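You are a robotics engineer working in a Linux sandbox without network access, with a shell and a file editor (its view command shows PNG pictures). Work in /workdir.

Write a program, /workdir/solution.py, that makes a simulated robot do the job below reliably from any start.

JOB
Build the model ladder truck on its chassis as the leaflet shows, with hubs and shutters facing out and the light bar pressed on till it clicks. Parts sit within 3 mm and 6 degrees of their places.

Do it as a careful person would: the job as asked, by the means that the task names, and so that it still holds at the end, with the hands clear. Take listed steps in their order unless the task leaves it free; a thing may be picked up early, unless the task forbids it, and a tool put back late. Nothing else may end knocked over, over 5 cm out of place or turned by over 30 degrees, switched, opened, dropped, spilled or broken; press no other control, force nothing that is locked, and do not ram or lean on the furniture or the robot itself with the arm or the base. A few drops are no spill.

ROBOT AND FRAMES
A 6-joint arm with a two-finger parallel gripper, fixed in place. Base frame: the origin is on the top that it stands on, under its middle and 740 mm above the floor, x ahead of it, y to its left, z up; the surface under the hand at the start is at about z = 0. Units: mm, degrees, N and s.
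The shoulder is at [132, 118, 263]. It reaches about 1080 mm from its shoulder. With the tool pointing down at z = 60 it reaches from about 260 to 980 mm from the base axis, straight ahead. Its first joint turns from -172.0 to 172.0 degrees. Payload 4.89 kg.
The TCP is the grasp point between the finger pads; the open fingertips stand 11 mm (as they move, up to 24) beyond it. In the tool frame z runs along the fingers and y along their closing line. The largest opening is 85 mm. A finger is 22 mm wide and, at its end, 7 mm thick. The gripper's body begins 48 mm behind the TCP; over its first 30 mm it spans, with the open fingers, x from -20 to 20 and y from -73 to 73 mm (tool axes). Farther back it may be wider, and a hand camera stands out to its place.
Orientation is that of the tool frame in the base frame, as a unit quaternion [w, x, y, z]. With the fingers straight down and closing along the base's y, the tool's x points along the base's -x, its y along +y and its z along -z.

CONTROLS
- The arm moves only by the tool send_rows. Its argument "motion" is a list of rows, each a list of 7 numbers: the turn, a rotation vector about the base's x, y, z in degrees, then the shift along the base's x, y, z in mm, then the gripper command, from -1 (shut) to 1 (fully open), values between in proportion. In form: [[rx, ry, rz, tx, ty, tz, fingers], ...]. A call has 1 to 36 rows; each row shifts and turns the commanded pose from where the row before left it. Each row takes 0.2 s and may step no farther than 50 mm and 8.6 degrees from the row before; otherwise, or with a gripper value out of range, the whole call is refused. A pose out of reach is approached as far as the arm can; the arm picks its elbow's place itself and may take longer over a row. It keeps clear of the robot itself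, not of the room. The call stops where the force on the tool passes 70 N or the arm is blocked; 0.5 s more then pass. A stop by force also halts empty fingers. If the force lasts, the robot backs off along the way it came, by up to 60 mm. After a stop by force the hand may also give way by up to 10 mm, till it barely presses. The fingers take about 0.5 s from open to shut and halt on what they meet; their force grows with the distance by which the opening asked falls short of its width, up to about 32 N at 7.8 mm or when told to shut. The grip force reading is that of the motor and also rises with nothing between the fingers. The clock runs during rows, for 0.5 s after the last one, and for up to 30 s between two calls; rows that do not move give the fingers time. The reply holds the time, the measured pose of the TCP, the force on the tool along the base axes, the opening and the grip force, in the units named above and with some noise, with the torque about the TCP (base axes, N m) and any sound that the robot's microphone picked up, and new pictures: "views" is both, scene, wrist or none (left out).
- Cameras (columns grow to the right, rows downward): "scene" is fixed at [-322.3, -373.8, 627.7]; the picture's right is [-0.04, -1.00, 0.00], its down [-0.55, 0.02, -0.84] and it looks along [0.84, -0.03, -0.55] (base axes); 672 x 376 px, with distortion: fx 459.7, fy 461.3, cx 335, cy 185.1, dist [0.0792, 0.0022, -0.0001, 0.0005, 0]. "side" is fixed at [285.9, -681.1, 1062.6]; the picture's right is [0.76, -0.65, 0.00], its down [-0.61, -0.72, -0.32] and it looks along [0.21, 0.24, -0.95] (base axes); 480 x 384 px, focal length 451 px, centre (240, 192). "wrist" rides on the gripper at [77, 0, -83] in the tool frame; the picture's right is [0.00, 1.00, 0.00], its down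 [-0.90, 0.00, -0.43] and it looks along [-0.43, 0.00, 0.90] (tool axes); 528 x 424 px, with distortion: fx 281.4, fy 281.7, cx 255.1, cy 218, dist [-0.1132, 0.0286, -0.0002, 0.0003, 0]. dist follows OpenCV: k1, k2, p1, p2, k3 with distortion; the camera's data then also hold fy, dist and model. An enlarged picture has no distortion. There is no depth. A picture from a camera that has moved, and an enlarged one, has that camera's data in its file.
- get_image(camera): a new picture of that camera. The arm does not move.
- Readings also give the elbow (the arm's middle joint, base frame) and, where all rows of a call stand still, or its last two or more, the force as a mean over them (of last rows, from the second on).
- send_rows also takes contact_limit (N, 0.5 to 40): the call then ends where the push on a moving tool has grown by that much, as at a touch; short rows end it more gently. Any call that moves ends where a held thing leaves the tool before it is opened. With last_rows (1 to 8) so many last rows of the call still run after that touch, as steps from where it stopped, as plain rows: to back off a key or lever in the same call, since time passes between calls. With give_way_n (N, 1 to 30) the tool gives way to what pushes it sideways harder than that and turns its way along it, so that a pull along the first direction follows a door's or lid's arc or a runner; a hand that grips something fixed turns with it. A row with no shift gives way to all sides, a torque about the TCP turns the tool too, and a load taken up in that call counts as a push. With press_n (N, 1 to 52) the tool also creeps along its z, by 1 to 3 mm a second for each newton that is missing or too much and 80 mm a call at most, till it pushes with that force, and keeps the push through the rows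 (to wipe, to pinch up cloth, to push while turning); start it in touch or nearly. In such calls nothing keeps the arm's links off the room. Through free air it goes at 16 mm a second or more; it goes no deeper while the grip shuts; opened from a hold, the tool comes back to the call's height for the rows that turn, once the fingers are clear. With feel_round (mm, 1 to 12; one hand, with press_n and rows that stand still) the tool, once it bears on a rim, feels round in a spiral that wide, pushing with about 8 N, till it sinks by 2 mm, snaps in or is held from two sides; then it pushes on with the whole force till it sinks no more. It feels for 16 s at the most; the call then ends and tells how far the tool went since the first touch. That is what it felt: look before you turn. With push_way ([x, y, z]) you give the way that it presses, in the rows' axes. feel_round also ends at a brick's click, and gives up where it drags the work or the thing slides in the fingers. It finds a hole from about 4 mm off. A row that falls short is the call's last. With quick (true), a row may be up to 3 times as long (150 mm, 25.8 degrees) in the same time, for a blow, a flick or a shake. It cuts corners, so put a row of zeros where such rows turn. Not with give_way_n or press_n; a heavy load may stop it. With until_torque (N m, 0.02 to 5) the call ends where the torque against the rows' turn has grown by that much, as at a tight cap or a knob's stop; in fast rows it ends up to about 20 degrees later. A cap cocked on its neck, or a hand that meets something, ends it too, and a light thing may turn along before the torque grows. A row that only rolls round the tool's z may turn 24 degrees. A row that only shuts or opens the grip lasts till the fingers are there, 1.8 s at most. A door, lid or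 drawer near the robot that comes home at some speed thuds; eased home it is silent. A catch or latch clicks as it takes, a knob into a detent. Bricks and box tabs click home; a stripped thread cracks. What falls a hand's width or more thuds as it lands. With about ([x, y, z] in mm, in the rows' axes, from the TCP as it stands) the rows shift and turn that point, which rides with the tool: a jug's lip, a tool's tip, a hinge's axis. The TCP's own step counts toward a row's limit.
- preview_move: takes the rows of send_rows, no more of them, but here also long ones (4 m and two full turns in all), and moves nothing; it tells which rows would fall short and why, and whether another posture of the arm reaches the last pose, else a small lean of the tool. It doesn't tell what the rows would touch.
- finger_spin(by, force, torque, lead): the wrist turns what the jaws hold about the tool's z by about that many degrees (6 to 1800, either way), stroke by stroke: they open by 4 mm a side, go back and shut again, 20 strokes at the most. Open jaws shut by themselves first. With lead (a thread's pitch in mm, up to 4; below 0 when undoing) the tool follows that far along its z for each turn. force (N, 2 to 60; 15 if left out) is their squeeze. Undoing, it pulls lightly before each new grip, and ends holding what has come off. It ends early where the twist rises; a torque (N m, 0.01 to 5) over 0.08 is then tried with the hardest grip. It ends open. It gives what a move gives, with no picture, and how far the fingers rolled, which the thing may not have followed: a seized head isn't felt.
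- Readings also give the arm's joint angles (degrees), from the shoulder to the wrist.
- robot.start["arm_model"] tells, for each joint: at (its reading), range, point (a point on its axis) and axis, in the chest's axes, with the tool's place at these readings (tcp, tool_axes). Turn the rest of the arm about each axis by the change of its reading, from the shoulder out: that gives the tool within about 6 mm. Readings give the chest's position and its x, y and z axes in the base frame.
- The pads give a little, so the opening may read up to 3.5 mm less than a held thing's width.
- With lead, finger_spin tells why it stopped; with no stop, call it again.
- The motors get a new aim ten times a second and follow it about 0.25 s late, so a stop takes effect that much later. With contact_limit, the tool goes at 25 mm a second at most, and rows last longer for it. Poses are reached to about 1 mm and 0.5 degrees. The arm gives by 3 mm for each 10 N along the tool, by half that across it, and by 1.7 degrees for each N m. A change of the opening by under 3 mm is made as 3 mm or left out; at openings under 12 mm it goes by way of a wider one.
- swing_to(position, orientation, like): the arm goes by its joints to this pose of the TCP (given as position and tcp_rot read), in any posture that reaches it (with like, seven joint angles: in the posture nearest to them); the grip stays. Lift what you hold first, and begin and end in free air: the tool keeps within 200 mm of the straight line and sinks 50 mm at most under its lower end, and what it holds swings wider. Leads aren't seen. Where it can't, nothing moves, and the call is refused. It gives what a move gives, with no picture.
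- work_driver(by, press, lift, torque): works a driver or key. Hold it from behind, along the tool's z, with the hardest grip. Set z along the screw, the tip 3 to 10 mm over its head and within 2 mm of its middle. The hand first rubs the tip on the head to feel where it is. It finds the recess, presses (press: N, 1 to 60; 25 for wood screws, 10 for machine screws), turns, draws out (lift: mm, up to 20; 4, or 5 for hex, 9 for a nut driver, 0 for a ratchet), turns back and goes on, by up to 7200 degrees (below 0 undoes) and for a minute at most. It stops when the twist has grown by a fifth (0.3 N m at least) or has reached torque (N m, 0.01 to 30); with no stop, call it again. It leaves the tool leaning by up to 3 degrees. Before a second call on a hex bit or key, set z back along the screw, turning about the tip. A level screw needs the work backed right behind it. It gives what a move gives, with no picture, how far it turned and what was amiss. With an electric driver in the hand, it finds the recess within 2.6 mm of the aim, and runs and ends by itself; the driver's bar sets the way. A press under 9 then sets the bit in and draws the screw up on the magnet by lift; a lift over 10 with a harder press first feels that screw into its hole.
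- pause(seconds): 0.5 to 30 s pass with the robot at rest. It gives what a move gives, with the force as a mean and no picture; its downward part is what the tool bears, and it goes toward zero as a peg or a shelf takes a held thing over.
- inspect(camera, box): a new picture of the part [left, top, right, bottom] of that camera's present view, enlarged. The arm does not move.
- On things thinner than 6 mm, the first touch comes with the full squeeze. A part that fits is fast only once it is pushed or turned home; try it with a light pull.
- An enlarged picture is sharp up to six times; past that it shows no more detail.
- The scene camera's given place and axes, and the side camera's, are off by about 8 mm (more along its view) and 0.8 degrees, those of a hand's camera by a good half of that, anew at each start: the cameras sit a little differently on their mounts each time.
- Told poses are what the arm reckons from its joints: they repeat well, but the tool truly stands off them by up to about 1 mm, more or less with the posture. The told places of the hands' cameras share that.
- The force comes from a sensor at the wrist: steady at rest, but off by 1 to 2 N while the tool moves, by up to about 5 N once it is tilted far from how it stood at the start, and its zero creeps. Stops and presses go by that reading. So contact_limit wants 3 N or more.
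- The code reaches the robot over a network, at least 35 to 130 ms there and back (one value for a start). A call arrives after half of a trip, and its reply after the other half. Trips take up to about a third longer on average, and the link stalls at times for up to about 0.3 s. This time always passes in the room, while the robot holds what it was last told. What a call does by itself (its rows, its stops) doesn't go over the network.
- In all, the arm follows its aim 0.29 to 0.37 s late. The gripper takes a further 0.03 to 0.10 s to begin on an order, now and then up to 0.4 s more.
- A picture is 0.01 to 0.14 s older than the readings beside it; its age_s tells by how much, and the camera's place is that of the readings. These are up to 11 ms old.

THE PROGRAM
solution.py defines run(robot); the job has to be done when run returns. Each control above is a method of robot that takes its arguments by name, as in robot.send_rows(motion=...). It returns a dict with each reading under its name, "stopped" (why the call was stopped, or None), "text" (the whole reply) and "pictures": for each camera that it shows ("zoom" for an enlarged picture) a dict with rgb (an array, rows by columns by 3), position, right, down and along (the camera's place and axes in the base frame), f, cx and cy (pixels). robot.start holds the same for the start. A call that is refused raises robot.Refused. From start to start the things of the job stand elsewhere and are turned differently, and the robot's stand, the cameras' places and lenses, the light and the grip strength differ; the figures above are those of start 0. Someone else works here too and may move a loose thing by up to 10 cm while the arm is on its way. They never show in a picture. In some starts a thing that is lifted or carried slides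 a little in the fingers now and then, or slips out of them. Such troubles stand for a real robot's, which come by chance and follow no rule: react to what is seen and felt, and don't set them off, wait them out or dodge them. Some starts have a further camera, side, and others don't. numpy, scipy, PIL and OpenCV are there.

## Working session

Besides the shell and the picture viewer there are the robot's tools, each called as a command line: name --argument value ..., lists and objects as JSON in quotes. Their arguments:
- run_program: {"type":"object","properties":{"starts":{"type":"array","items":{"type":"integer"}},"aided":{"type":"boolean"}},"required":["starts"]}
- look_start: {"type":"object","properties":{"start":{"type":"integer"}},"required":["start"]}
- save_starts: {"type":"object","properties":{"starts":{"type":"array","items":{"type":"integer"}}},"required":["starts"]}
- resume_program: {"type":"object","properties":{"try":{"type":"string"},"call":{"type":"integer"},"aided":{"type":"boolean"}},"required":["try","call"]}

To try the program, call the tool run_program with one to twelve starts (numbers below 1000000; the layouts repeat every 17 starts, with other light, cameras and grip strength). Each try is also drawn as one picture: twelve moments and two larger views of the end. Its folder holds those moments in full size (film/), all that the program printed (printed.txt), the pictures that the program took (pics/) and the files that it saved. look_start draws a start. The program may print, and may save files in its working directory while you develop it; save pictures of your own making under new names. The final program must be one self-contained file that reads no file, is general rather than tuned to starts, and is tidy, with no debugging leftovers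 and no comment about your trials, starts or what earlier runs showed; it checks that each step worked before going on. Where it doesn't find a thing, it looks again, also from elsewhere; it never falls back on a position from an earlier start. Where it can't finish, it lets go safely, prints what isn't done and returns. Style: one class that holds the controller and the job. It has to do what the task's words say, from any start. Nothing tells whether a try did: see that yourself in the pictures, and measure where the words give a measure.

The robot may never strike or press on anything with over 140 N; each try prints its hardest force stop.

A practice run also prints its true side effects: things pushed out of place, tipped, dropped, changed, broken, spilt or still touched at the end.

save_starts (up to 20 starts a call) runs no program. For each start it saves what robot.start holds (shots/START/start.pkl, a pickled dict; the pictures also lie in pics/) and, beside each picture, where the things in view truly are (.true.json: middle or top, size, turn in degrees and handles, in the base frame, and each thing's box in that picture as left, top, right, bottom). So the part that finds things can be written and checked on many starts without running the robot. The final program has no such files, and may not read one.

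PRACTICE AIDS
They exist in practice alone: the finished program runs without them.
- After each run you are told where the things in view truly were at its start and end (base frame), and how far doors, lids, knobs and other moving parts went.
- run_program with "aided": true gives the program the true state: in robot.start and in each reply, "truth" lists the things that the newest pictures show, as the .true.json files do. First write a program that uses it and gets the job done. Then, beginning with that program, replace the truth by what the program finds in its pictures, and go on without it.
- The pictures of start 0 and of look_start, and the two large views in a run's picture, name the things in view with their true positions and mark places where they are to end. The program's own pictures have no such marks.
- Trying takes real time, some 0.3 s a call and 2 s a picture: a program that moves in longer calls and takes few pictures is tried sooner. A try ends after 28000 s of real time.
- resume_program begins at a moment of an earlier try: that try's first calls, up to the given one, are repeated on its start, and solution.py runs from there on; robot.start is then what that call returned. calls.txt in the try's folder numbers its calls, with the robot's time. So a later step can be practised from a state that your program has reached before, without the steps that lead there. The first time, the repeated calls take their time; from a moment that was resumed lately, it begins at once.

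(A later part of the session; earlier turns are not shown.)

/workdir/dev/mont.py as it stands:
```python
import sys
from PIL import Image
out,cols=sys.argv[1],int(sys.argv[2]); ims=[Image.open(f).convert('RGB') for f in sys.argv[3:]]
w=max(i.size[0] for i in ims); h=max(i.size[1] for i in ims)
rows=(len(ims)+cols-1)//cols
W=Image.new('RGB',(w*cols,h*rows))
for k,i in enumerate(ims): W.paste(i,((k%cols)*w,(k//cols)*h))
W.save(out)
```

```bash
cd /workdir; cat dev/pmodels.py; cat dev/meas.py; cat dev/base.py; cat dev/t.py
```

```text
from geom import *
BLACK,SILVER,WHITE,RED,BLUE,YELLOW,TAN,GREY,BROWN,GREEN=range(10)
def chassis(p):
    s=[box(p.bx,p.by,(0,p.bz),GREY,0.5),box(p.bx,(-p.ly-p.lw,-p.ly+p.lw),(p.bz,p.bz+.05),YELLOW),box(p.bx,(p.ly-p.lw,p.ly+p.lw),(p.bz,p.bz+.05),WHITE),
       box((p.f0,p.f1),p.fy,(p.fz0,p.fz),BLACK,0.5),box((p.n0,p.f0+2),p.ny,(p.nz0,p.nz),BLACK,0.5)]
    for x,y,z in [(p.c0,0,p.fz),(p.c1,0,p.fz),(p.t0,0,p.fz),(p.t1,0,p.fz)]+[(x,k*y,z) for k in(1,-1) for x,y,z in [(p.hx,p.hy,p.fz),(p.l0,p.lly,p.fz),(p.l1,p.lly,p.fz),(p.ux,p.uy,p.nz)]]:
        s.append(peg(x,y,z,SILVER,p.pr,p.ph,p.pc))
    for k in (1,-1):
        for x in (p.l0,p.l1): s.append(box((x-p.ow,x+p.ow),(k*p.fy,k*p.oy),(p.oz0,p.fz),BLACK,0.5))
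        for x in (p.a0,p.a1): s.append(peg(x,k*p.fy,p.az,SILVER,p.ar,p.al,p.pc,turn('x',-90*k)))
    return shape(*s)
P={}
P['chassis']=(chassis,dict(bx=145,by=55,bz=14,ly=48,lw=1.5,f0=-102,f1=110,fy=17,fz0=23.5,fz=44,n0=-121.5,ny=17,nz0=23.5,nz=30,c0=-89,c1=-57,t0=16,t1=88,hx=-24.5,hy=10,l0=4.7,l1=99,lly=22.5,ux=-114,uy=11,pr=2.5,ph=6,pc=1.2,ow=9,oy=29,oz0=28,a0=-74,a1=52,az=29,ar=2.5,al=10))
def floor(p):
    s=[box(p.x,p.y,(0,p.z1),GREY,.3),box(p.sx,p.sy,(p.z1,p.z2),GREY,.7),box((p.d0,p.d1),p.dy,(p.z2,p.dz),BLACK,1)]
    for a,b in((p.a0,p.a1),(p.b0,p.b1)):
        s+=[box((a,b),p.ty,(p.z2,p.z3),TAN,1.),box((b-p.t,b),p.ty,(p.z3,p.z4),TAN,1.)]
    return shape(*s)
P['floor']=(floor,dict(x=30,y=29,z1=4,sx=26.5,sy=25.5,z2=9,d0=-24,d1=-19,dy=21.5,dz=22,a0=-13.5,a1=0,b0=9,b1=22.5,ty=21.5,z3=14,t=3.6,z4=29))
def shell(p):
    X,Y,t=p.x,p.y,p.t
    s=[box((X-t,X),Y,(0,p.z),RED),box((-X,-X+t),Y,(0,p.fw0),RED),box((-X,-X+t),Y,(p.w1,p.z),RED)]
    for k in(1,-1):
        y=(k*(Y-t),k*Y)
        s+=[box(X,y,(0,p.w0),RED),box(X,y,(p.w1,p.z),RED),box((-X,p.p0),y,(0,p.z),RED),box((p.p1,p.p2),y,(0,p.z),RED),box((p.p3,X),y,(0,p.z),RED),box((-X,-X+t),(k*p.fy,k*Y),(0,p.z),RED),
            box(X-.2,(k*Y,k*(Y+.05)),(p.s0,p.s1),WHITE)]
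    s.append(box((-X-p.gt,-X),p.gy,(p.g0,p.g1),SILVER))
    return shape(*s)
P['shell']=(shell,dict(x=30,y=29,z=38,t=3,fw0=19,w0=19,w1=33,p0=-25,p1=-3,p2=2,p3=24,fy=25,s0=3,s1=6,gt=.3,gy=14,g0=3,g1=15))
def roof(p): return shape(box(26.5,25.4,(0,p.z1),WHITE,.5),box(p.x,p.y,(p.z1,p.z2),WHITE,p.b),*[peg(p.px,k*p.py,p.z2,WHITE,p.pr,p.ph) for k in(1,-1)])
P['roof']=(roof,dict(z1=5.5,x=30,y=29,z2=11.5,px=-18,py=14,pr=2.5,ph=6,b=2))
def bumper(p): return shape(prism([(p.x,-p.y),(p.x,p.y),(-p.x+p.c,p.y),(-p.x,p.y-p.d),(-p.x,-p.y+p.d),(-p.x+p.c,-p.y)],(0,p.z),SILVER,.3),peg(p.px,p.py,p.z,SILVER,p.pr,p.ph,1.1))
P['bumper']=(bumper,dict(x=9,y=29,c=5,d=6,z=12,px=0,py=-20,pr=2,ph=6))
def house(p): return shape(box(p.x,p.y,(0,p.z),SILVER,.3),*[peg(p.px,k*p.py,p.z,SILVER,p.pr,p.ph,1.1) for k in(1,-1)],*[box(p.qx,(k*p.y,k*(p.y+.05)),(p.q0,p.q1),BLACK) for k in(1,-1)])
P['house']=(house,dict(x=16,y=29,z=36,px=0,py=9,pr=2.5,ph=6,qx=14,q0=2,q1=34))
def rest(p): return shape(box(p.x,p.y,(0,p.z1),BLACK,.5),*[box(p.x,(k*p.i,k*p.y),(p.z1,p.z2),BLACK,.7) for k in(1,-1)])
P['rest']=(rest,dict(x=6.5,y=18,z1=20,i=14.5,z2=27))
def pivot(p):
    s=[lathe([(p.r,0),(p.r,p.z1)],YELLOW,sides=32),box(p.x,p.y,(p.z1,p.z2),YELLOW,.6)]
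    for k in(1,-1):
        s.append(box(p.x,(k*p.i,k*p.y),(p.z2,p.z3),YELLOW,.3))
        for j in(1,-1):
            o=[(j*p.s,p.z2),(j*p.x,p.z2),(j*p.x,p.z4),(j*(p.s+p.c),p.z4),(j*p.s,p.z4-p.d)][::j]
            s.append(prism(o,(k*p.i,k*p.y),YELLOW,.5,pose(rotation=turn('x',90))))
    return shape(*s)
P['pivot']=(pivot,dict(r=21,z1=8,x=12,y=17.8,z2=17,i=14.3,z3=19,s=2.2,c=1.2,d=2,z4=30))
def bell(p):
    q=[(p.r0,0),(p.r0,p.z0),(p.r1,p.z1),(p.r2,p.z2),(p.r3,p.z3),(p.r4,p.z4)]
    return shape(*[lathe(q[i:i+2],YELLOW) for i in range(5)],lathe([(p.r5,p.z4),(p.r5,p.z5)],YELLOW))
P['bell']=(bell,dict(r0=8.5,z0=1.5,r1=6.3,z1=5,r2=5.5,z2=9,r3=5.2,z3=15,r4=3.6,z4=18,r5=1.8,z5=20.5))
def bar(p): return shape(box(p.x,p.y,(0,p.z1),BLACK,.4),box(p.tx,p.i,(p.z1,p.z2),WHITE,1.2),*[box(p.tx,(k*p.i,k*p.ty),(p.z1,p.z2),RED,1.2) for k in(1,-1)])
P['bar']=(bar,dict(x=6.5,y=23.5,z1=7,tx=6.5,i=6,ty=23.5,z2=12))
def deck(p): return shape(box(p.x,p.y,(0,p.z),SILVER,.3),peg(p.px,0,p.z,SILVER,p.pr,p.ph,1.1))
P['deck']=(deck,dict(x=58,y=29,z=8,px=32,pr=4,ph=7))
def tank(p): return shape(box(p.x,p.y,(0,p.z),BLUE,.3),*[peg(k*p.px,0,p.z,BLUE,p.pr,p.ph,1.1) for k in(1,-1)])
P['tank']=(tank,dict(x=58,y=15,z=28,px=35,pr=2.5,ph=6))
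def locker(p): return shape(box(p.x,p.y,(0,p.z),RED,.3),*[box((c-p.w,c+p.w),(-p.y-p.t,-p.y),(p.s0,p.s1),SILVER) for c in(-p.c,0,p.c)])
P['locker']=(locker,dict(x=58,y=6.5,z=28,w=17,c=37,t=.2,s0=3,s1=25))
def lower(p):
    s=[box(p.x,(k*p.i,k*p.y),(0,p.z),WHITE,.4) for k in(1,-1)]+[box((k*p.e,k*p.x),p.y,(0,p.z),WHITE,.4) for k in(1,-1)]
    s+=[box((c-p.w,c+p.w),p.i,(0,p.rz),WHITE,0) for c in np.linspace(-p.c,p.c,12)]
    s+=[lathe([(p.pr,0),(p.pr,p.pl)],SILVER,pose((p.px,k*p.y,p.pz),turn('x',-90*k)),12) for k in(1,-1)]
    return shape(*s)
P['lower']=(lower,dict(x=84.3,y=13.5,i=10.7,z=10,e=81.3,w=1.4,rz=2,c=70,pr=1.8,pl=5,px=72,pz=5))
def upper(p):
    s=[box(p.x,(k*p.i,k*p.y),(0,p.z),SILVER,.4) for k in(1,-1)]
    s+=[box((c-p.w,c+p.w),p.i,(0,p.rz),SILVER,0) for c in np.linspace(-p.c,p.c,13)]
    return shape(*s)
P['upper']=(upper,dict(x=80,y=10,i=7.8,z=14.5,w=1.3,rz=2,c=78.8))
def wheel(p):
    A=pose((0,0,p.z),turn('x',90))
    s=[lathe([(p.r-1.3,-p.w),(p.r,-p.w+1.3),(p.r,p.w-1.3),(p.r-1.3,p.w)],BLACK,A,32),lathe([(p.hr,p.w),(p.hr,p.w+.1)],SILVER,A),lathe([(p.cr,p.w),(p.cr,p.w+p.ch)],SILVER,A)]
    s+=[box(p.x,(k*p.iy,k*p.y),(0,p.h),TAN) for k in(1,-1)]+[box((k*p.ix,k*p.x),p.y,(0,p.h),TAN) for k in(1,-1)]
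    return shape(*s)
P['wheel']=(wheel,dict(z=14,r=14,w=6.5,hr=8.5,cr=3.5,ch=.5,x=17,y=12,iy=7,ix=12,h=6))
import sys,pickle,glob; sys.path.insert(0,'/workdir/dev')
from geom import *
def load(f):
    d=pickle.load(open(f,'rb')); v=make_view(d); v.raw=d; v.name=f.split('/')[-1][:-4]; return v
def draw(view,model,T,others=(),spacing=3,scale=1,im=None,col=(255,0,255)):
    if im is None: im=cv2.resize(view.rgb[:,:,::-1],None,fx=scale,fy=scale,interpolation=cv2.INTER_CUBIC)
    m=visible_edges(view,model,T,spacing,others)
    for u in project(view,apply(T,m.local))[0]:
        x,y=np.round((u+.5)*scale-.5).astype(int); im[y,x]=col
    return im
def tile(ims,cols):
    h=max(i.shape[0] for i in ims); w=max(i.shape[1] for i in ims); rows=-(-len(ims)//cols)
    W=np.zeros((h*rows,w*cols,3),np.uint8)
    for k,i in enumerate(ims): W[(k//cols)*h:(k//cols)*h+i.shape[0],(k%cols)*w:(k%cols)*w+i.shape[1]]=i
    return W
def joint(views,groups,fn,par,T,X,free,sched,sigT,sigX,sigV,sigP=3.0,V=None,verbose=True):
    """params, body pose T, hand-eye X (camera frame), per-group camera nudges V"""
    names=list(free); ng=max(groups)+1
    V=np.zeros((ng,6)) if V is None else V
    par0=dict(par); T0=T.copy(); X0=X.copy()
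    def setc():
        for v,g in zip(views,groups): v.camera=nudged(v.told@X,V[g])
    n=len(names)+12+6*ng
    for tol_mm in sched:
        setc(); model=fn(Record(**par))
        dm=[fn(Record(**{**par,k:par[k]+0.01})) for k in names]
        ms=[]
        for v in views:
            s=v.f/np.linalg.norm(v.camera[:3,3]-T[:3,3]); tol=max(0.7,tol_mm*s)
            m=match_edges(v,model,T,int(2.5*tol+2),5); m.tol=tol; m.s=s
            if len(m.local):
                o=(v.camera[:3,3]-T[:3,3])@T[:3,:3]
                m.dP=np.stack([(edge_points(d,o,m.edge,m.share)[0]-m.local)/0.01 for d in dm],1) if dm else np.zeros((len(m.local),0,3))
                m.dP=np.clip(m.dP,-3,3)
            ms.append(m)
        dp=np.zeros(len(names))
        for it in range(4):
            setc(); H=np.zeros((n,n)); b=np.zeros(n); stats=[]
            for m,g in zip(ms,groups):
                if not len(m.local): continue
                Pw=apply(T,m.local+np.einsum('npk,p->nk',m.dP,dp)); e,w,G=edge_errors(m,Pw,m.tol)
                C=m.view.camera; J=np.zeros((len(e),n)); k=len(names)
                J[:,:k]=np.einsum('npk,nk->np',m.dP,G@T[:3,:3])
                J[:,k:k+6]=np.c_[np.cross(Pw-T[:3,3],G),G]
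                Jc=-np.c_[np.cross(Pw-C[:3,3],G),G]
                J[:,k+12+6*g:k+18+6*g]=Jc
                Rt=m.view.told[:3,:3]
                J[:,k+6:k+12]=np.c_[Jc[:,:3]@Rt,Jc[:,3:]@Rt]
                w=w/(m.tol**2*4)
                H+=J.T@(J*w[:,None]); b+=J.T@(w*e); stats.append((np.sum(w*(e/m.s)**2),w.sum(),len(w)/(m.tol**2*4)))
            sig=np.r_[np.full(len(names),sigP),sigT,sigX,np.tile(sigV,ng)]
            cur=np.r_[[par[k]+d-par0[k] for k,d in zip(names,dp)],difference(T,T0),difference(X,X0),V.ravel()]
            st=np.linalg.solve(H+np.diag(sig**-2.),b-cur/sig**2); k=len(names)
            dp+=st[:k]; T=nudged(T,st[k:k+6]); X=nudged(X,st[k+6:k+12]); V=V+st[k+12:].reshape(-1,6)
        for k,d in zip(names,dp): par[k]+=d
        s=np.sum(stats,0)
        if verbose: print('tol',tol_mm,'rms mm %.3f'%np.sqrt(s[0]/s[1]),'inl %.2f'%(s[1]/s[2]))
    setc()
    sd=np.sqrt(np.diag(np.linalg.inv(H+np.diag(sig**-2.))))
    return par,T,X,V,sd
import numpy as np, cv2, pickle, json
from scipy.spatial.transform import Rotation as Rot

def quat_R(q): return Rot.from_quat([q[1],q[2],q[3],q[0]]).as_matrix()
def R_quat(R):
    q=Rot.from_matrix(R).as_quat(); return [float(q[3]),float(q[0]),float(q[1]),float(q[2])]
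def Rz(a): return Rot.from_euler('z',a,degrees=True).as_matrix()
def Ry(a): return Rot.from_euler('y',a,degrees=True).as_matrix()
def Rx(a): return Rot.from_euler('x',a,degrees=True).as_matrix()
DOWN=np.diag([-1.,1,-1])
class Arm:
    def __init__(s,robot):
        s.r=robot; s.last=robot.start
        s.p=np.array(robot.start['position'],float); s.R=quat_R(robot.start['tcp_rot']); s.g=robot.start['opening']/42.5-1
        s.g=min(1,s.g)
        s.n=0
    def rows(s,p,R,g=None,step=45,turn=8,p0=None,R0=None):
        p0=s.p if p0 is None else p0; R0=s.R if R0 is None else R0
        d=np.array(p)-p0; rv=Rot.from_matrix(R@R0.T).as_rotvec(degrees=True)
        n=int(max(1,np.ceil(np.linalg.norm(d)/step),np.ceil(np.linalg.norm(rv)/turn)))
        g=s.g if g is None else g
        return [[*map(float,rv/n),*map(float,d/n),float(g)]]*n
    def send(s,rows,**k):
        for i in range(0,len(rows),36):
            s.last=s.r.send_rows(motion=rows[i:i+36],**k)
            if s.last['stopped']: print('STOP',s.last['stopped']); break
        return s.last
    def move(s,p,R=None,g=None,step=45,turn=8,**k):
        R=s.R if R is None else R
        rows=s.rows(p,R,g,step,turn)
        if g is not None: s.g=g
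        r=s.send(rows,**k)
        s.p=np.array(p,float); s.R=R
        if r['stopped']:
            s.p=np.array(r['position']); s.R=quat_R(r['tcp_rot'])
        return r
    def snap(s,name,cam='wrist',box=None):
        r=s.r.get_image(camera=cam) if box is None else s.r.inspect(camera=cam,box=box)
        pic=list(r['pictures'].values())[0]
        d=dict(pic); 
        for k in ('truth','position','tcp_rot','opening'):
            if k in r: d['r_'+k]=r[k]
        pickle.dump(d,open(name+'.pkl','wb'))
        cv2.imwrite(name+'.png',pic['rgb'][:,:,::-1])
        return r
CAM_T=np.array([77.,0,-83])
CAM_R=np.array([[0,1.,0],[-0.9033,0,-0.4291],[-0.4291,0,0.9033]]).T
def pose_for_cam(pos,along,right):
    along=np.array(along,float); along/=np.linalg.norm(along)
    right=np.array(right,float); right-=along*(right@along); right/=np.linalg.norm(right)
    down=np.cross(along,right)
    C=np.array([right,down,along]).T
    R=C@CAM_R.T
    u,_,v=np.linalg.svd(R); R=u@v
    return np.array(pos)-R@CAM_T,R
def proj(pic,P):
    P=np.atleast_2d(P)-pic['position']
    C=np.array([pic['right'],pic['down'],pic['along']])
    q=P@C.T; x=q[:,0]/q[:,2]; y=q[:,1]/q[:,2]
    if 'dist' in pic:
        k1,k2,p1,p2,k3=pic['dist']; r2=x*x+y*y; g=1+k1*r2+k2*r2*r2+k3*r2**3
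        x,y=x*g+2*p1*x*y+p2*(r2+2*x*x), y*g+p1*(r2+2*y*y)+2*p2*x*y
    return np.stack([pic['cx']+pic['f']*x,pic['cy']+pic.get('fy',pic['f'])*y],1)
def wrist_now(a):
    w=dict(a.r.start['pictures']['wrist']); 
    R0=quat_R(a.r.start['tcp_rot']); p0=np.array(a.r.start['position'])
    R=quat_R(a.last['tcp_rot']); p=np.array(a.last['position'])
    for k in ('right','down','along'): w[k]=R@R0.T@w[k]
    w['position']=p+R@R0.T@(w['position']-p0)
    return w
def zoom_on(a,name,P,rad):
    w=wrist_now(a); u=proj(w,P)[0]; d=(np.array(P)-w['position'])@w['along']
    h=max(36,rad*w['f']/d); ww=h*528/424
    box=[int(max(0,u[0]-ww)),int(max(0,u[1]-h)),int(min(528,u[0]+ww)),int(min(424,u[1]+h))]
    return a.snap(name,'wrist',box)
def look_pose(P,psi,tilt,dist,up=20):
    """tool yaw psi; line of sight tilt degrees from the vertical; target seen 'up' degrees above the optical axis"""
    h=Rz(psi)@np.array([1.,0,0]); rt=Rz(psi)@np.array([0,1.,0])
    t=np.radians(tilt); los=h*np.sin(t)+np.array([0,0,-np.cos(t)])
    t=np.radians(tilt+up); al=h*np.sin(t)+np.array([0,0,-np.cos(t)])
    return pose_for_cam(np.array(P)-los*dist,al,rt)
def yaw_go(a,P,psi,tilt,dist,up=12):
    p,R=look_pose(P,psi,tilt,dist,up)
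    cur=getattr(a,'psi',0.)
    n=int(np.ceil(abs(psi-cur)/60))
    p0=a.p.copy()
    for i in range(1,n):
        q=p0+(p-p0)*i/n; q[2]=max(q[2],170)
        a.move(q,Rz(cur+(psi-cur)*i/n)@DOWN)
    a.psi=psi
    r=a.move(p,R)
    r=a.move(p,R)
    return r
import json,pickle
from geom import *
def ik(T):
    z=T[:3,2]; W=T[:3,3]-242*z
    r=np.hypot(*W[:2])
    j1=np.arctan2(W[1],W[0])-np.arcsin(165.3/r)
    er=np.array([np.cos(j1),np.sin(j1),0]); el=np.array([-np.sin(j1),np.cos(j1),0])
    a=unit(np.cross(z,el)); P=W-100*a
    d=np.hypot(P@er-51.2,P[2]-263)
    j7=np.degrees(np.arctan2(np.cross(-a,T[:3,0])@z,-a@T[:3,0]))
    return 817-d,j7
for i in range(17):
    T={}
    for c in ['side','scene','wrist']:
        for t in json.load(open(f'/workdir/shots/{i}/pics/000_{c}.true.json'))['things']: T[(t['name'],tuple(t['centre']))]=t
    out=[]
    for (n,c),t in T.items():
        n=n.split()[-1]
        if n not in('tank','locker','deck','pivot'): continue
        best=None
        for mis in (0,15,30,45,60):
          for pitch in (0,10,20,30,40,50,60):
            for m in {mis,-mis}:
             for sg in (1,-1):
              for flip in (0,180):
                for s in ([0,-25,25,-50,50] if n!='pivot' else [0]):
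                  for q in ([0] if n!='pivot' else [0,90]):
                    R=turn('z',t['yaw']+m+q)@turn('y',sg*pitch)@turn('z',flip)@np.diag([-1.,1,-1])
                    p=np.array([c[0],c[1],22 if n!='deck' else 11+11*np.sin(np.radians(pitch))])+turn('z',t['yaw'])@[s,0,0]-R[:,2]*(18 if n!='deck' else 19)
                    cam=p+R@[90,0,-90]
                    if cam[2]<55: continue
                    mg,j7=ik(pose(p,R))
                    if mg>6 and abs(j7)<172 and best is None: best=(mis,pitch,s,round(j7))
            if best: break
          if best: break
        if best is None or best[:3]!=(0,0,0): out.append(f"{n} r={np.hypot(*c[:2]):.0f} {best}")
    print(i,'; '.join(out))
```

```bash
cd /workdir; ls start0/pics runs/003_start1 runs/004_start1 | head -80; ls runs/006_start1 | head -150 | tr '\n' ' '; cat shots/1/pics/000_scene.true.json | head -c 3000
```

```text
runs/003_start1:
calls.txt
film
film.png
l0.pkl
l0.png
pics
printed.txt
s0.pkl
s0.png
solution.py

runs/004_start1:
calls.txt
film
film.png
l0.pkl
l0.png
l1.pkl
l1.png
p1.pkl
p1.png
p10.pkl
p10.png
p2.pkl
p2.png
p3.pkl
p3.png
p4.pkl
p4.png
p5.pkl
p5.png
p6.pkl
p6.png
p7.pkl
p7.png
p8.pkl
p8.png
p9.pkl
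p9.png
pics
printed.txt
q0.pkl
q0.png
q1.pkl
q1.png
q2.pkl
q2.png
q3.pkl
q3.png
q4.pkl
q4.png
solution.py

start0/pics:
000_scene.json
000_scene.png
000_side.json
000_side.png
000_wrist.json
000_wrist.png
bar_0.pkl bar_0.png bar_1.pkl bar_1.png bar_2.pkl bar_2.png bar_3.pkl bar_3.png bar_6.pkl bar_6.png bar_7.pkl bar_7.png bell_0.pkl bell_0.png bell_1.pkl bell_1.png bell_3.pkl bell_3.png bell_4.pkl bell_4.png bell_5.pkl bell_5.png bell_6.pkl bell_6.png bumper_0.pkl bumper_0.png bumper_1.pkl bumper_1.png bumper_2.pkl bumper_2.png bumper_3.pkl bumper_3.png bumper_4.pkl bumper_4.png bumper_5.pkl bumper_5.png bumper_6.pkl bumper_6.png bumper_7.pkl bumper_7.png calls.txt deck_0.pkl deck_0.png deck_1.pkl deck_1.png deck_2.pkl deck_2.png deck_3.pkl deck_3.png deck_4.pkl deck_4.png deck_5.pkl deck_5.png deck_6.pkl deck_6.png film film.png floor_0.pkl floor_0.png floor_1.pkl floor_1.png floor_2.pkl floor_2.png floor_3.pkl floor_3.png floor_4.pkl floor_4.png floor_6.pkl floor_6.png floor_7.pkl floor_7.png house_0.pkl house_0.png house_1.pkl house_1.png house_2.pkl house_2.png house_3.pkl house_3.png house_4.pkl house_4.png house_5.pkl house_5.png house_6.pkl house_6.png house_7.pkl house_7.png ladA_0.pkl ladA_0.png ladA_1.pkl ladA_1.png ladA_2.pkl ladA_2.png ladA_3.pkl ladA_3.png ladA_4.pkl ladA_4.png ladA_5.pkl ladA_5.png ladA_6.pkl ladA_6.png ladA_7.pkl ladA_7.png ladB_0.pkl ladB_0.png ladB_1.pkl ladB_1.png ladB_2.pkl ladB_2.png ladB_3.pkl ladB_3.png ladB_4.pkl ladB_4.png ladB_5.pkl ladB_5.png ladB_6.pkl ladB_6.png ladB_7.pkl ladB_7.png locker_0.pkl locker_0.png locker_1.pkl locker_1.png locker_2.pkl locker_2.png locker_3.pkl locker_3.png locker_4.pkl locker_4.png locker_5.pkl locker_5.png locker_6.pkl locker_6.png pics pivot_0.pkl pivot_0.png pivot_1.pkl pivot_1.png pivot_2.pkl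 pivot_2.png pivot_3.pkl pivot_3.png pivot_4.pkl pivot_4.png pivot_5.pkl pivot_5.png pivot_6.pkl pivot_6.png pivot_7.pkl pivot_7.png {"time_s": 0.0, "things": [{"name": "model truck chassis", "centre": [590.0, -358.0, 34.0], "size": [290.0, 110.0, 50.0], "yaw": -45.0, "tilt": 0, "foot_top_z": [9.0, 59.0], "box": [313, 144, 435, 236]}, {"name": "model wheel", "centre": [450.0, -364.0, 23.0], "size": [28.0, 28.0, 13.0], "yaw": -45.0, "tilt": 90, "foot_top_z": [8.0, 38.0], "box": [303, 175, 314, 188]}, {"name": "model wheel", "centre": [494.0, -408.0, 23.0], "size": [28.0, 28.0, 13.0], "yaw": -45.0, "tilt": 90, "foot_top_z": [8.0, 38.0], "box": [320, 189, 331, 203]}, {"name": "model wheel", "centre": [538.0, -452.0, 23.0], "size": [28.0, 28.0, 13.0], "yaw": -45.0, "tilt": 90, "foot_top_z": [8.0, 38.0], "box": [337, 204, 349, 219]}, {"name": "model wheel", "centre": [582.0, -496.0, 23.0], "size": [28.0, 28.0, 13.0], "yaw": -45.0, "tilt": 90, "foot_top_z": [8.0, 38.0], "box": [356, 221, 370, 236]}, {"name": "silver bumper", "centre": [447.0, -215.0, 18.0], "size": [18.0, 58.0, 18.0], "yaw": -23.0, "tilt": 0, "foot_top_z": [9.0, 27.0], "box": [309, 136, 325, 153]}, {"name": "cab floor", "centre": [409.0, -93.0, 24.0], "size": [60.0, 58.0, 29.0], "yaw": -95.0, "tilt": 0, "foot_top_z": [9.0, 38.0], "box": [296, 107, 321, 126]}, {"name": "red cab shell", "centre": [271.0, -155.0, 28.0], "size": [60.0, 58.0, 38.0], "yaw": -153.0, "tilt": 0, "foot_top_z": [9.0, 47.0], "box": [239, 108, 268, 137]}, {"name": "white cab roof", "centre": [336.0, -231.0, 18.0], "size": [60.0, 58.0, 18.0], "yaw": 115.0, "tilt": 0, "foot_top_z": [9.0, 27.0], "box": [258, 135, 286, 155]}, {"name": "silver pump house", "centre": [409.0, -287.0, 30.0], "size": [32.0, 58.0, 42.0], "yaw": -45.0, "tilt": 0, "foot_top_z":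 [9.0, 51.0], "box": [282, 144, 310, 171]}, {"name": "blue water tank", "centre": [848.0, -508.0, 26.0], "size": [116.0, 30.0, 34.0], "yaw": -9.0, "tilt": 0, "foot_top_z": [9.0, 43.0], "box": [467, 228, 534, 262]}, {"name": "red side locker", "centre": [784.0, -586.0, 23.0], "size": [116.0, 13.0, 28.0], "yaw": -33.0, "tilt": 0, "foot_top_z": [9.0, 37.0], "box": [439, 251, 504, 299]}, {"name": "red side locker", "centre": [712.0, -508.0, 23.0], "size": [116.0, 13.0, 28.0], "yaw": 41.0, "tilt": 0, "foot_top_z": [9.0, 37.0], "box": [402, 220, 453, 259]}, {"name": "silver top deck", "centre": [667.0, -627.0, 17.0], "size": [116.0, 58.0, 15.0], "yaw": -45.0, "tilt": 0, "foot_top_z": [9.0, 24.0], "box": [371, 261, 440, 323]}, {"name": "yellow ladder pivot", "centre": [559.0, -623.0, 24.0], "size": [42.0, 42.0, 30.0], "yaw": -4.0, "tilt": 0, "foot_top_z": [9.0, 39.0], "box": [334, 266, 358, 294]}, {"name": "black ladder rest", "centre": [347.0, -321.0, 22.0], "size": [13.0, 36.0, 27.0], "yaw": -42.0, "tilt": 0, "foot_top_z": [9.0, 36.0], "box": [260, 158, 276, 175]}]}
```

View /workdir/start0/pics/000_side.png

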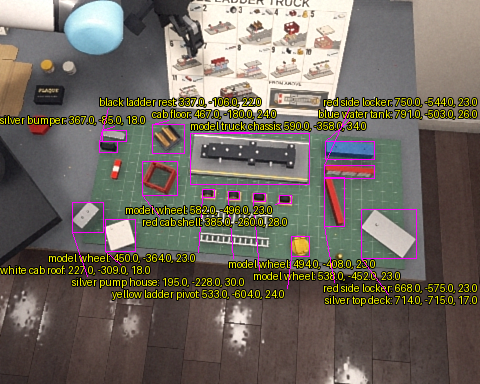

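View /workdir/start0/pics/000_scene.png

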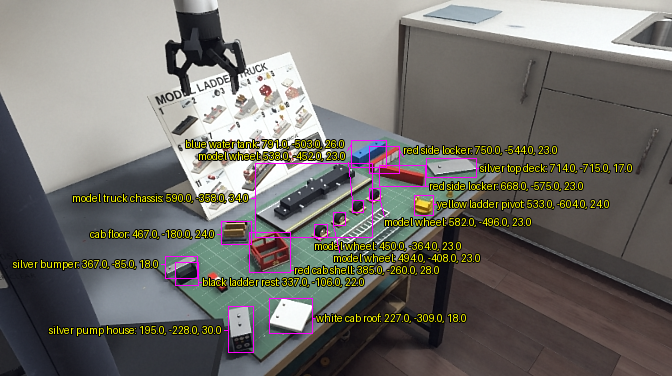

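```bash
cd /workdir; python dev/mont.py /tmp/m1.png 4 runs/004_start1/p{1,2,3,4,5,6,7,8,9,10}.png runs/004_start1/q{0,1}.png; python dev/mont.py /tmp/m2.png 4 runs/006_start1/{bar_0,bell_0,bumper_0,deck_0,floor_0,house_0,ladA_0,ladB_0,locker_0,pivot_0,rest_0,roof_0}.png; ls runs/006_start1 | grep -o '^[a-zA-Z0-9]*_' | sort -u | tr '\n' ' '; cat runs/006_start1/solution.py | tail -50
```

```text
bar_ bell_ bumper_ deck_ floor_ house_ ladA_ ladB_ locker_ pivot_ rest_ roof_ shell_ tank_ upA_ upB_ w1_ w4_     w=dict(a.r.start['pictures']['wrist']); 
    R0=quat_R(a.r.start['tcp_rot']); p0=np.array(a.r.start['position'])
    R=quat_R(a.last['tcp_rot']); p=np.array(a.last['position'])
    for k in ('right','down','along'): w[k]=R@R0.T@w[k]
    w['position']=p+R@R0.T@(w['position']-p0)
    return w
def zoom_on(a,name,P,rad):
    w=wrist_now(a); u=proj(w,P)[0]; d=(np.array(P)-w['position'])@w['along']
    h=max(36,rad*w['f']/d); ww=h*528/424
    box=[int(max(0,u[0]-ww)),int(max(0,u[1]-h)),int(min(528,u[0]+ww)),int(min(424,u[1]+h))]
    return a.snap(name,'wrist',box)
def look_pose(P,psi,tilt,dist,up=20):
    """tool yaw psi; line of sight tilt degrees from the vertical; target seen 'up' degrees above the optical axis"""
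    h=Rz(psi)@np.array([1.,0,0]); rt=Rz(psi)@np.array([0,1.,0])
    t=np.radians(tilt); los=h*np.sin(t)+np.array([0,0,-np.cos(t)])
    t=np.radians(tilt+up); al=h*np.sin(t)+np.array([0,0,-np.cos(t)])
    return pose_for_cam(np.array(P)-los*dist,al,rt)
def yaw_go(a,P,psi,tilt,dist,up=12):
    p,R=look_pose(P,psi,tilt,dist,up)
    cur=getattr(a,'psi',0.)
    n=int(np.ceil(abs(psi-cur)/60))
    p0=a.p.copy()
    for i in range(1,n):
        q=p0+(p-p0)*i/n; q[2]=max(q[2],170)
        a.move(q,Rz(cur+(psi-cur)*i/n)@DOWN)
    a.psi=psi
    r=a.move(p,R)
    r=a.move(p,R)
    return r

def run(robot):
    a=Arm(robot)
    C=np.array([590,-358,0.]); M=Rz(-45)
    W=lambda v: C+M@np.array(v,float)
    parts=dict(bumper=(447,-215,18,36),floor=(409,-93,24,48),shell=(271,-155,28,50),bar=(208,-236,16,34),roof=(336,-231,18,46),house=(409,-287,30,42),rest=(347,-321,22,28),
      w1=(450,-364,23,26),w4=(582,-496,23,26),ladA=(420,-415,16,48),ladB=(505,-500,16,48),upA=(390,-462,16,48),upB=(460,-530,16,48),pivot=(559,-623,24,32),bell=(633,-701,18,22),deck=(667,-627,17,62),locker=(712,-508,23,62),tank=(848,-508,26,64))
    names=list(parts)
    k=0
    for psi,tilt in [(-45,0),(45,0),(90,55),(45,58),(0,50),(-45,58),(-100,25),(-190,35)]:
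        for n in names:
            P=np.array(parts[n][:3],float)
            if psi<-150 and n in('tank','locker','deck','bell'): continue
            d=210 if tilt<30 else 225
            p,R=look_pose(P,psi,tilt,d,12)
            r=yaw_go(a,P,psi,tilt,d)
            if np.linalg.norm(np.array(r['position'])-p)>3: print('short',n,psi,tilt,np.array(r['position'])-p); a.p=np.array(r['position']); a.R=quat_R(r['tcp_rot'])
            try: zoom_on(a,f'{n}_{k}',P,parts[n][3])
            except robot.Refused as e: print(e)
        names=names[::-1]
        k+=1
```

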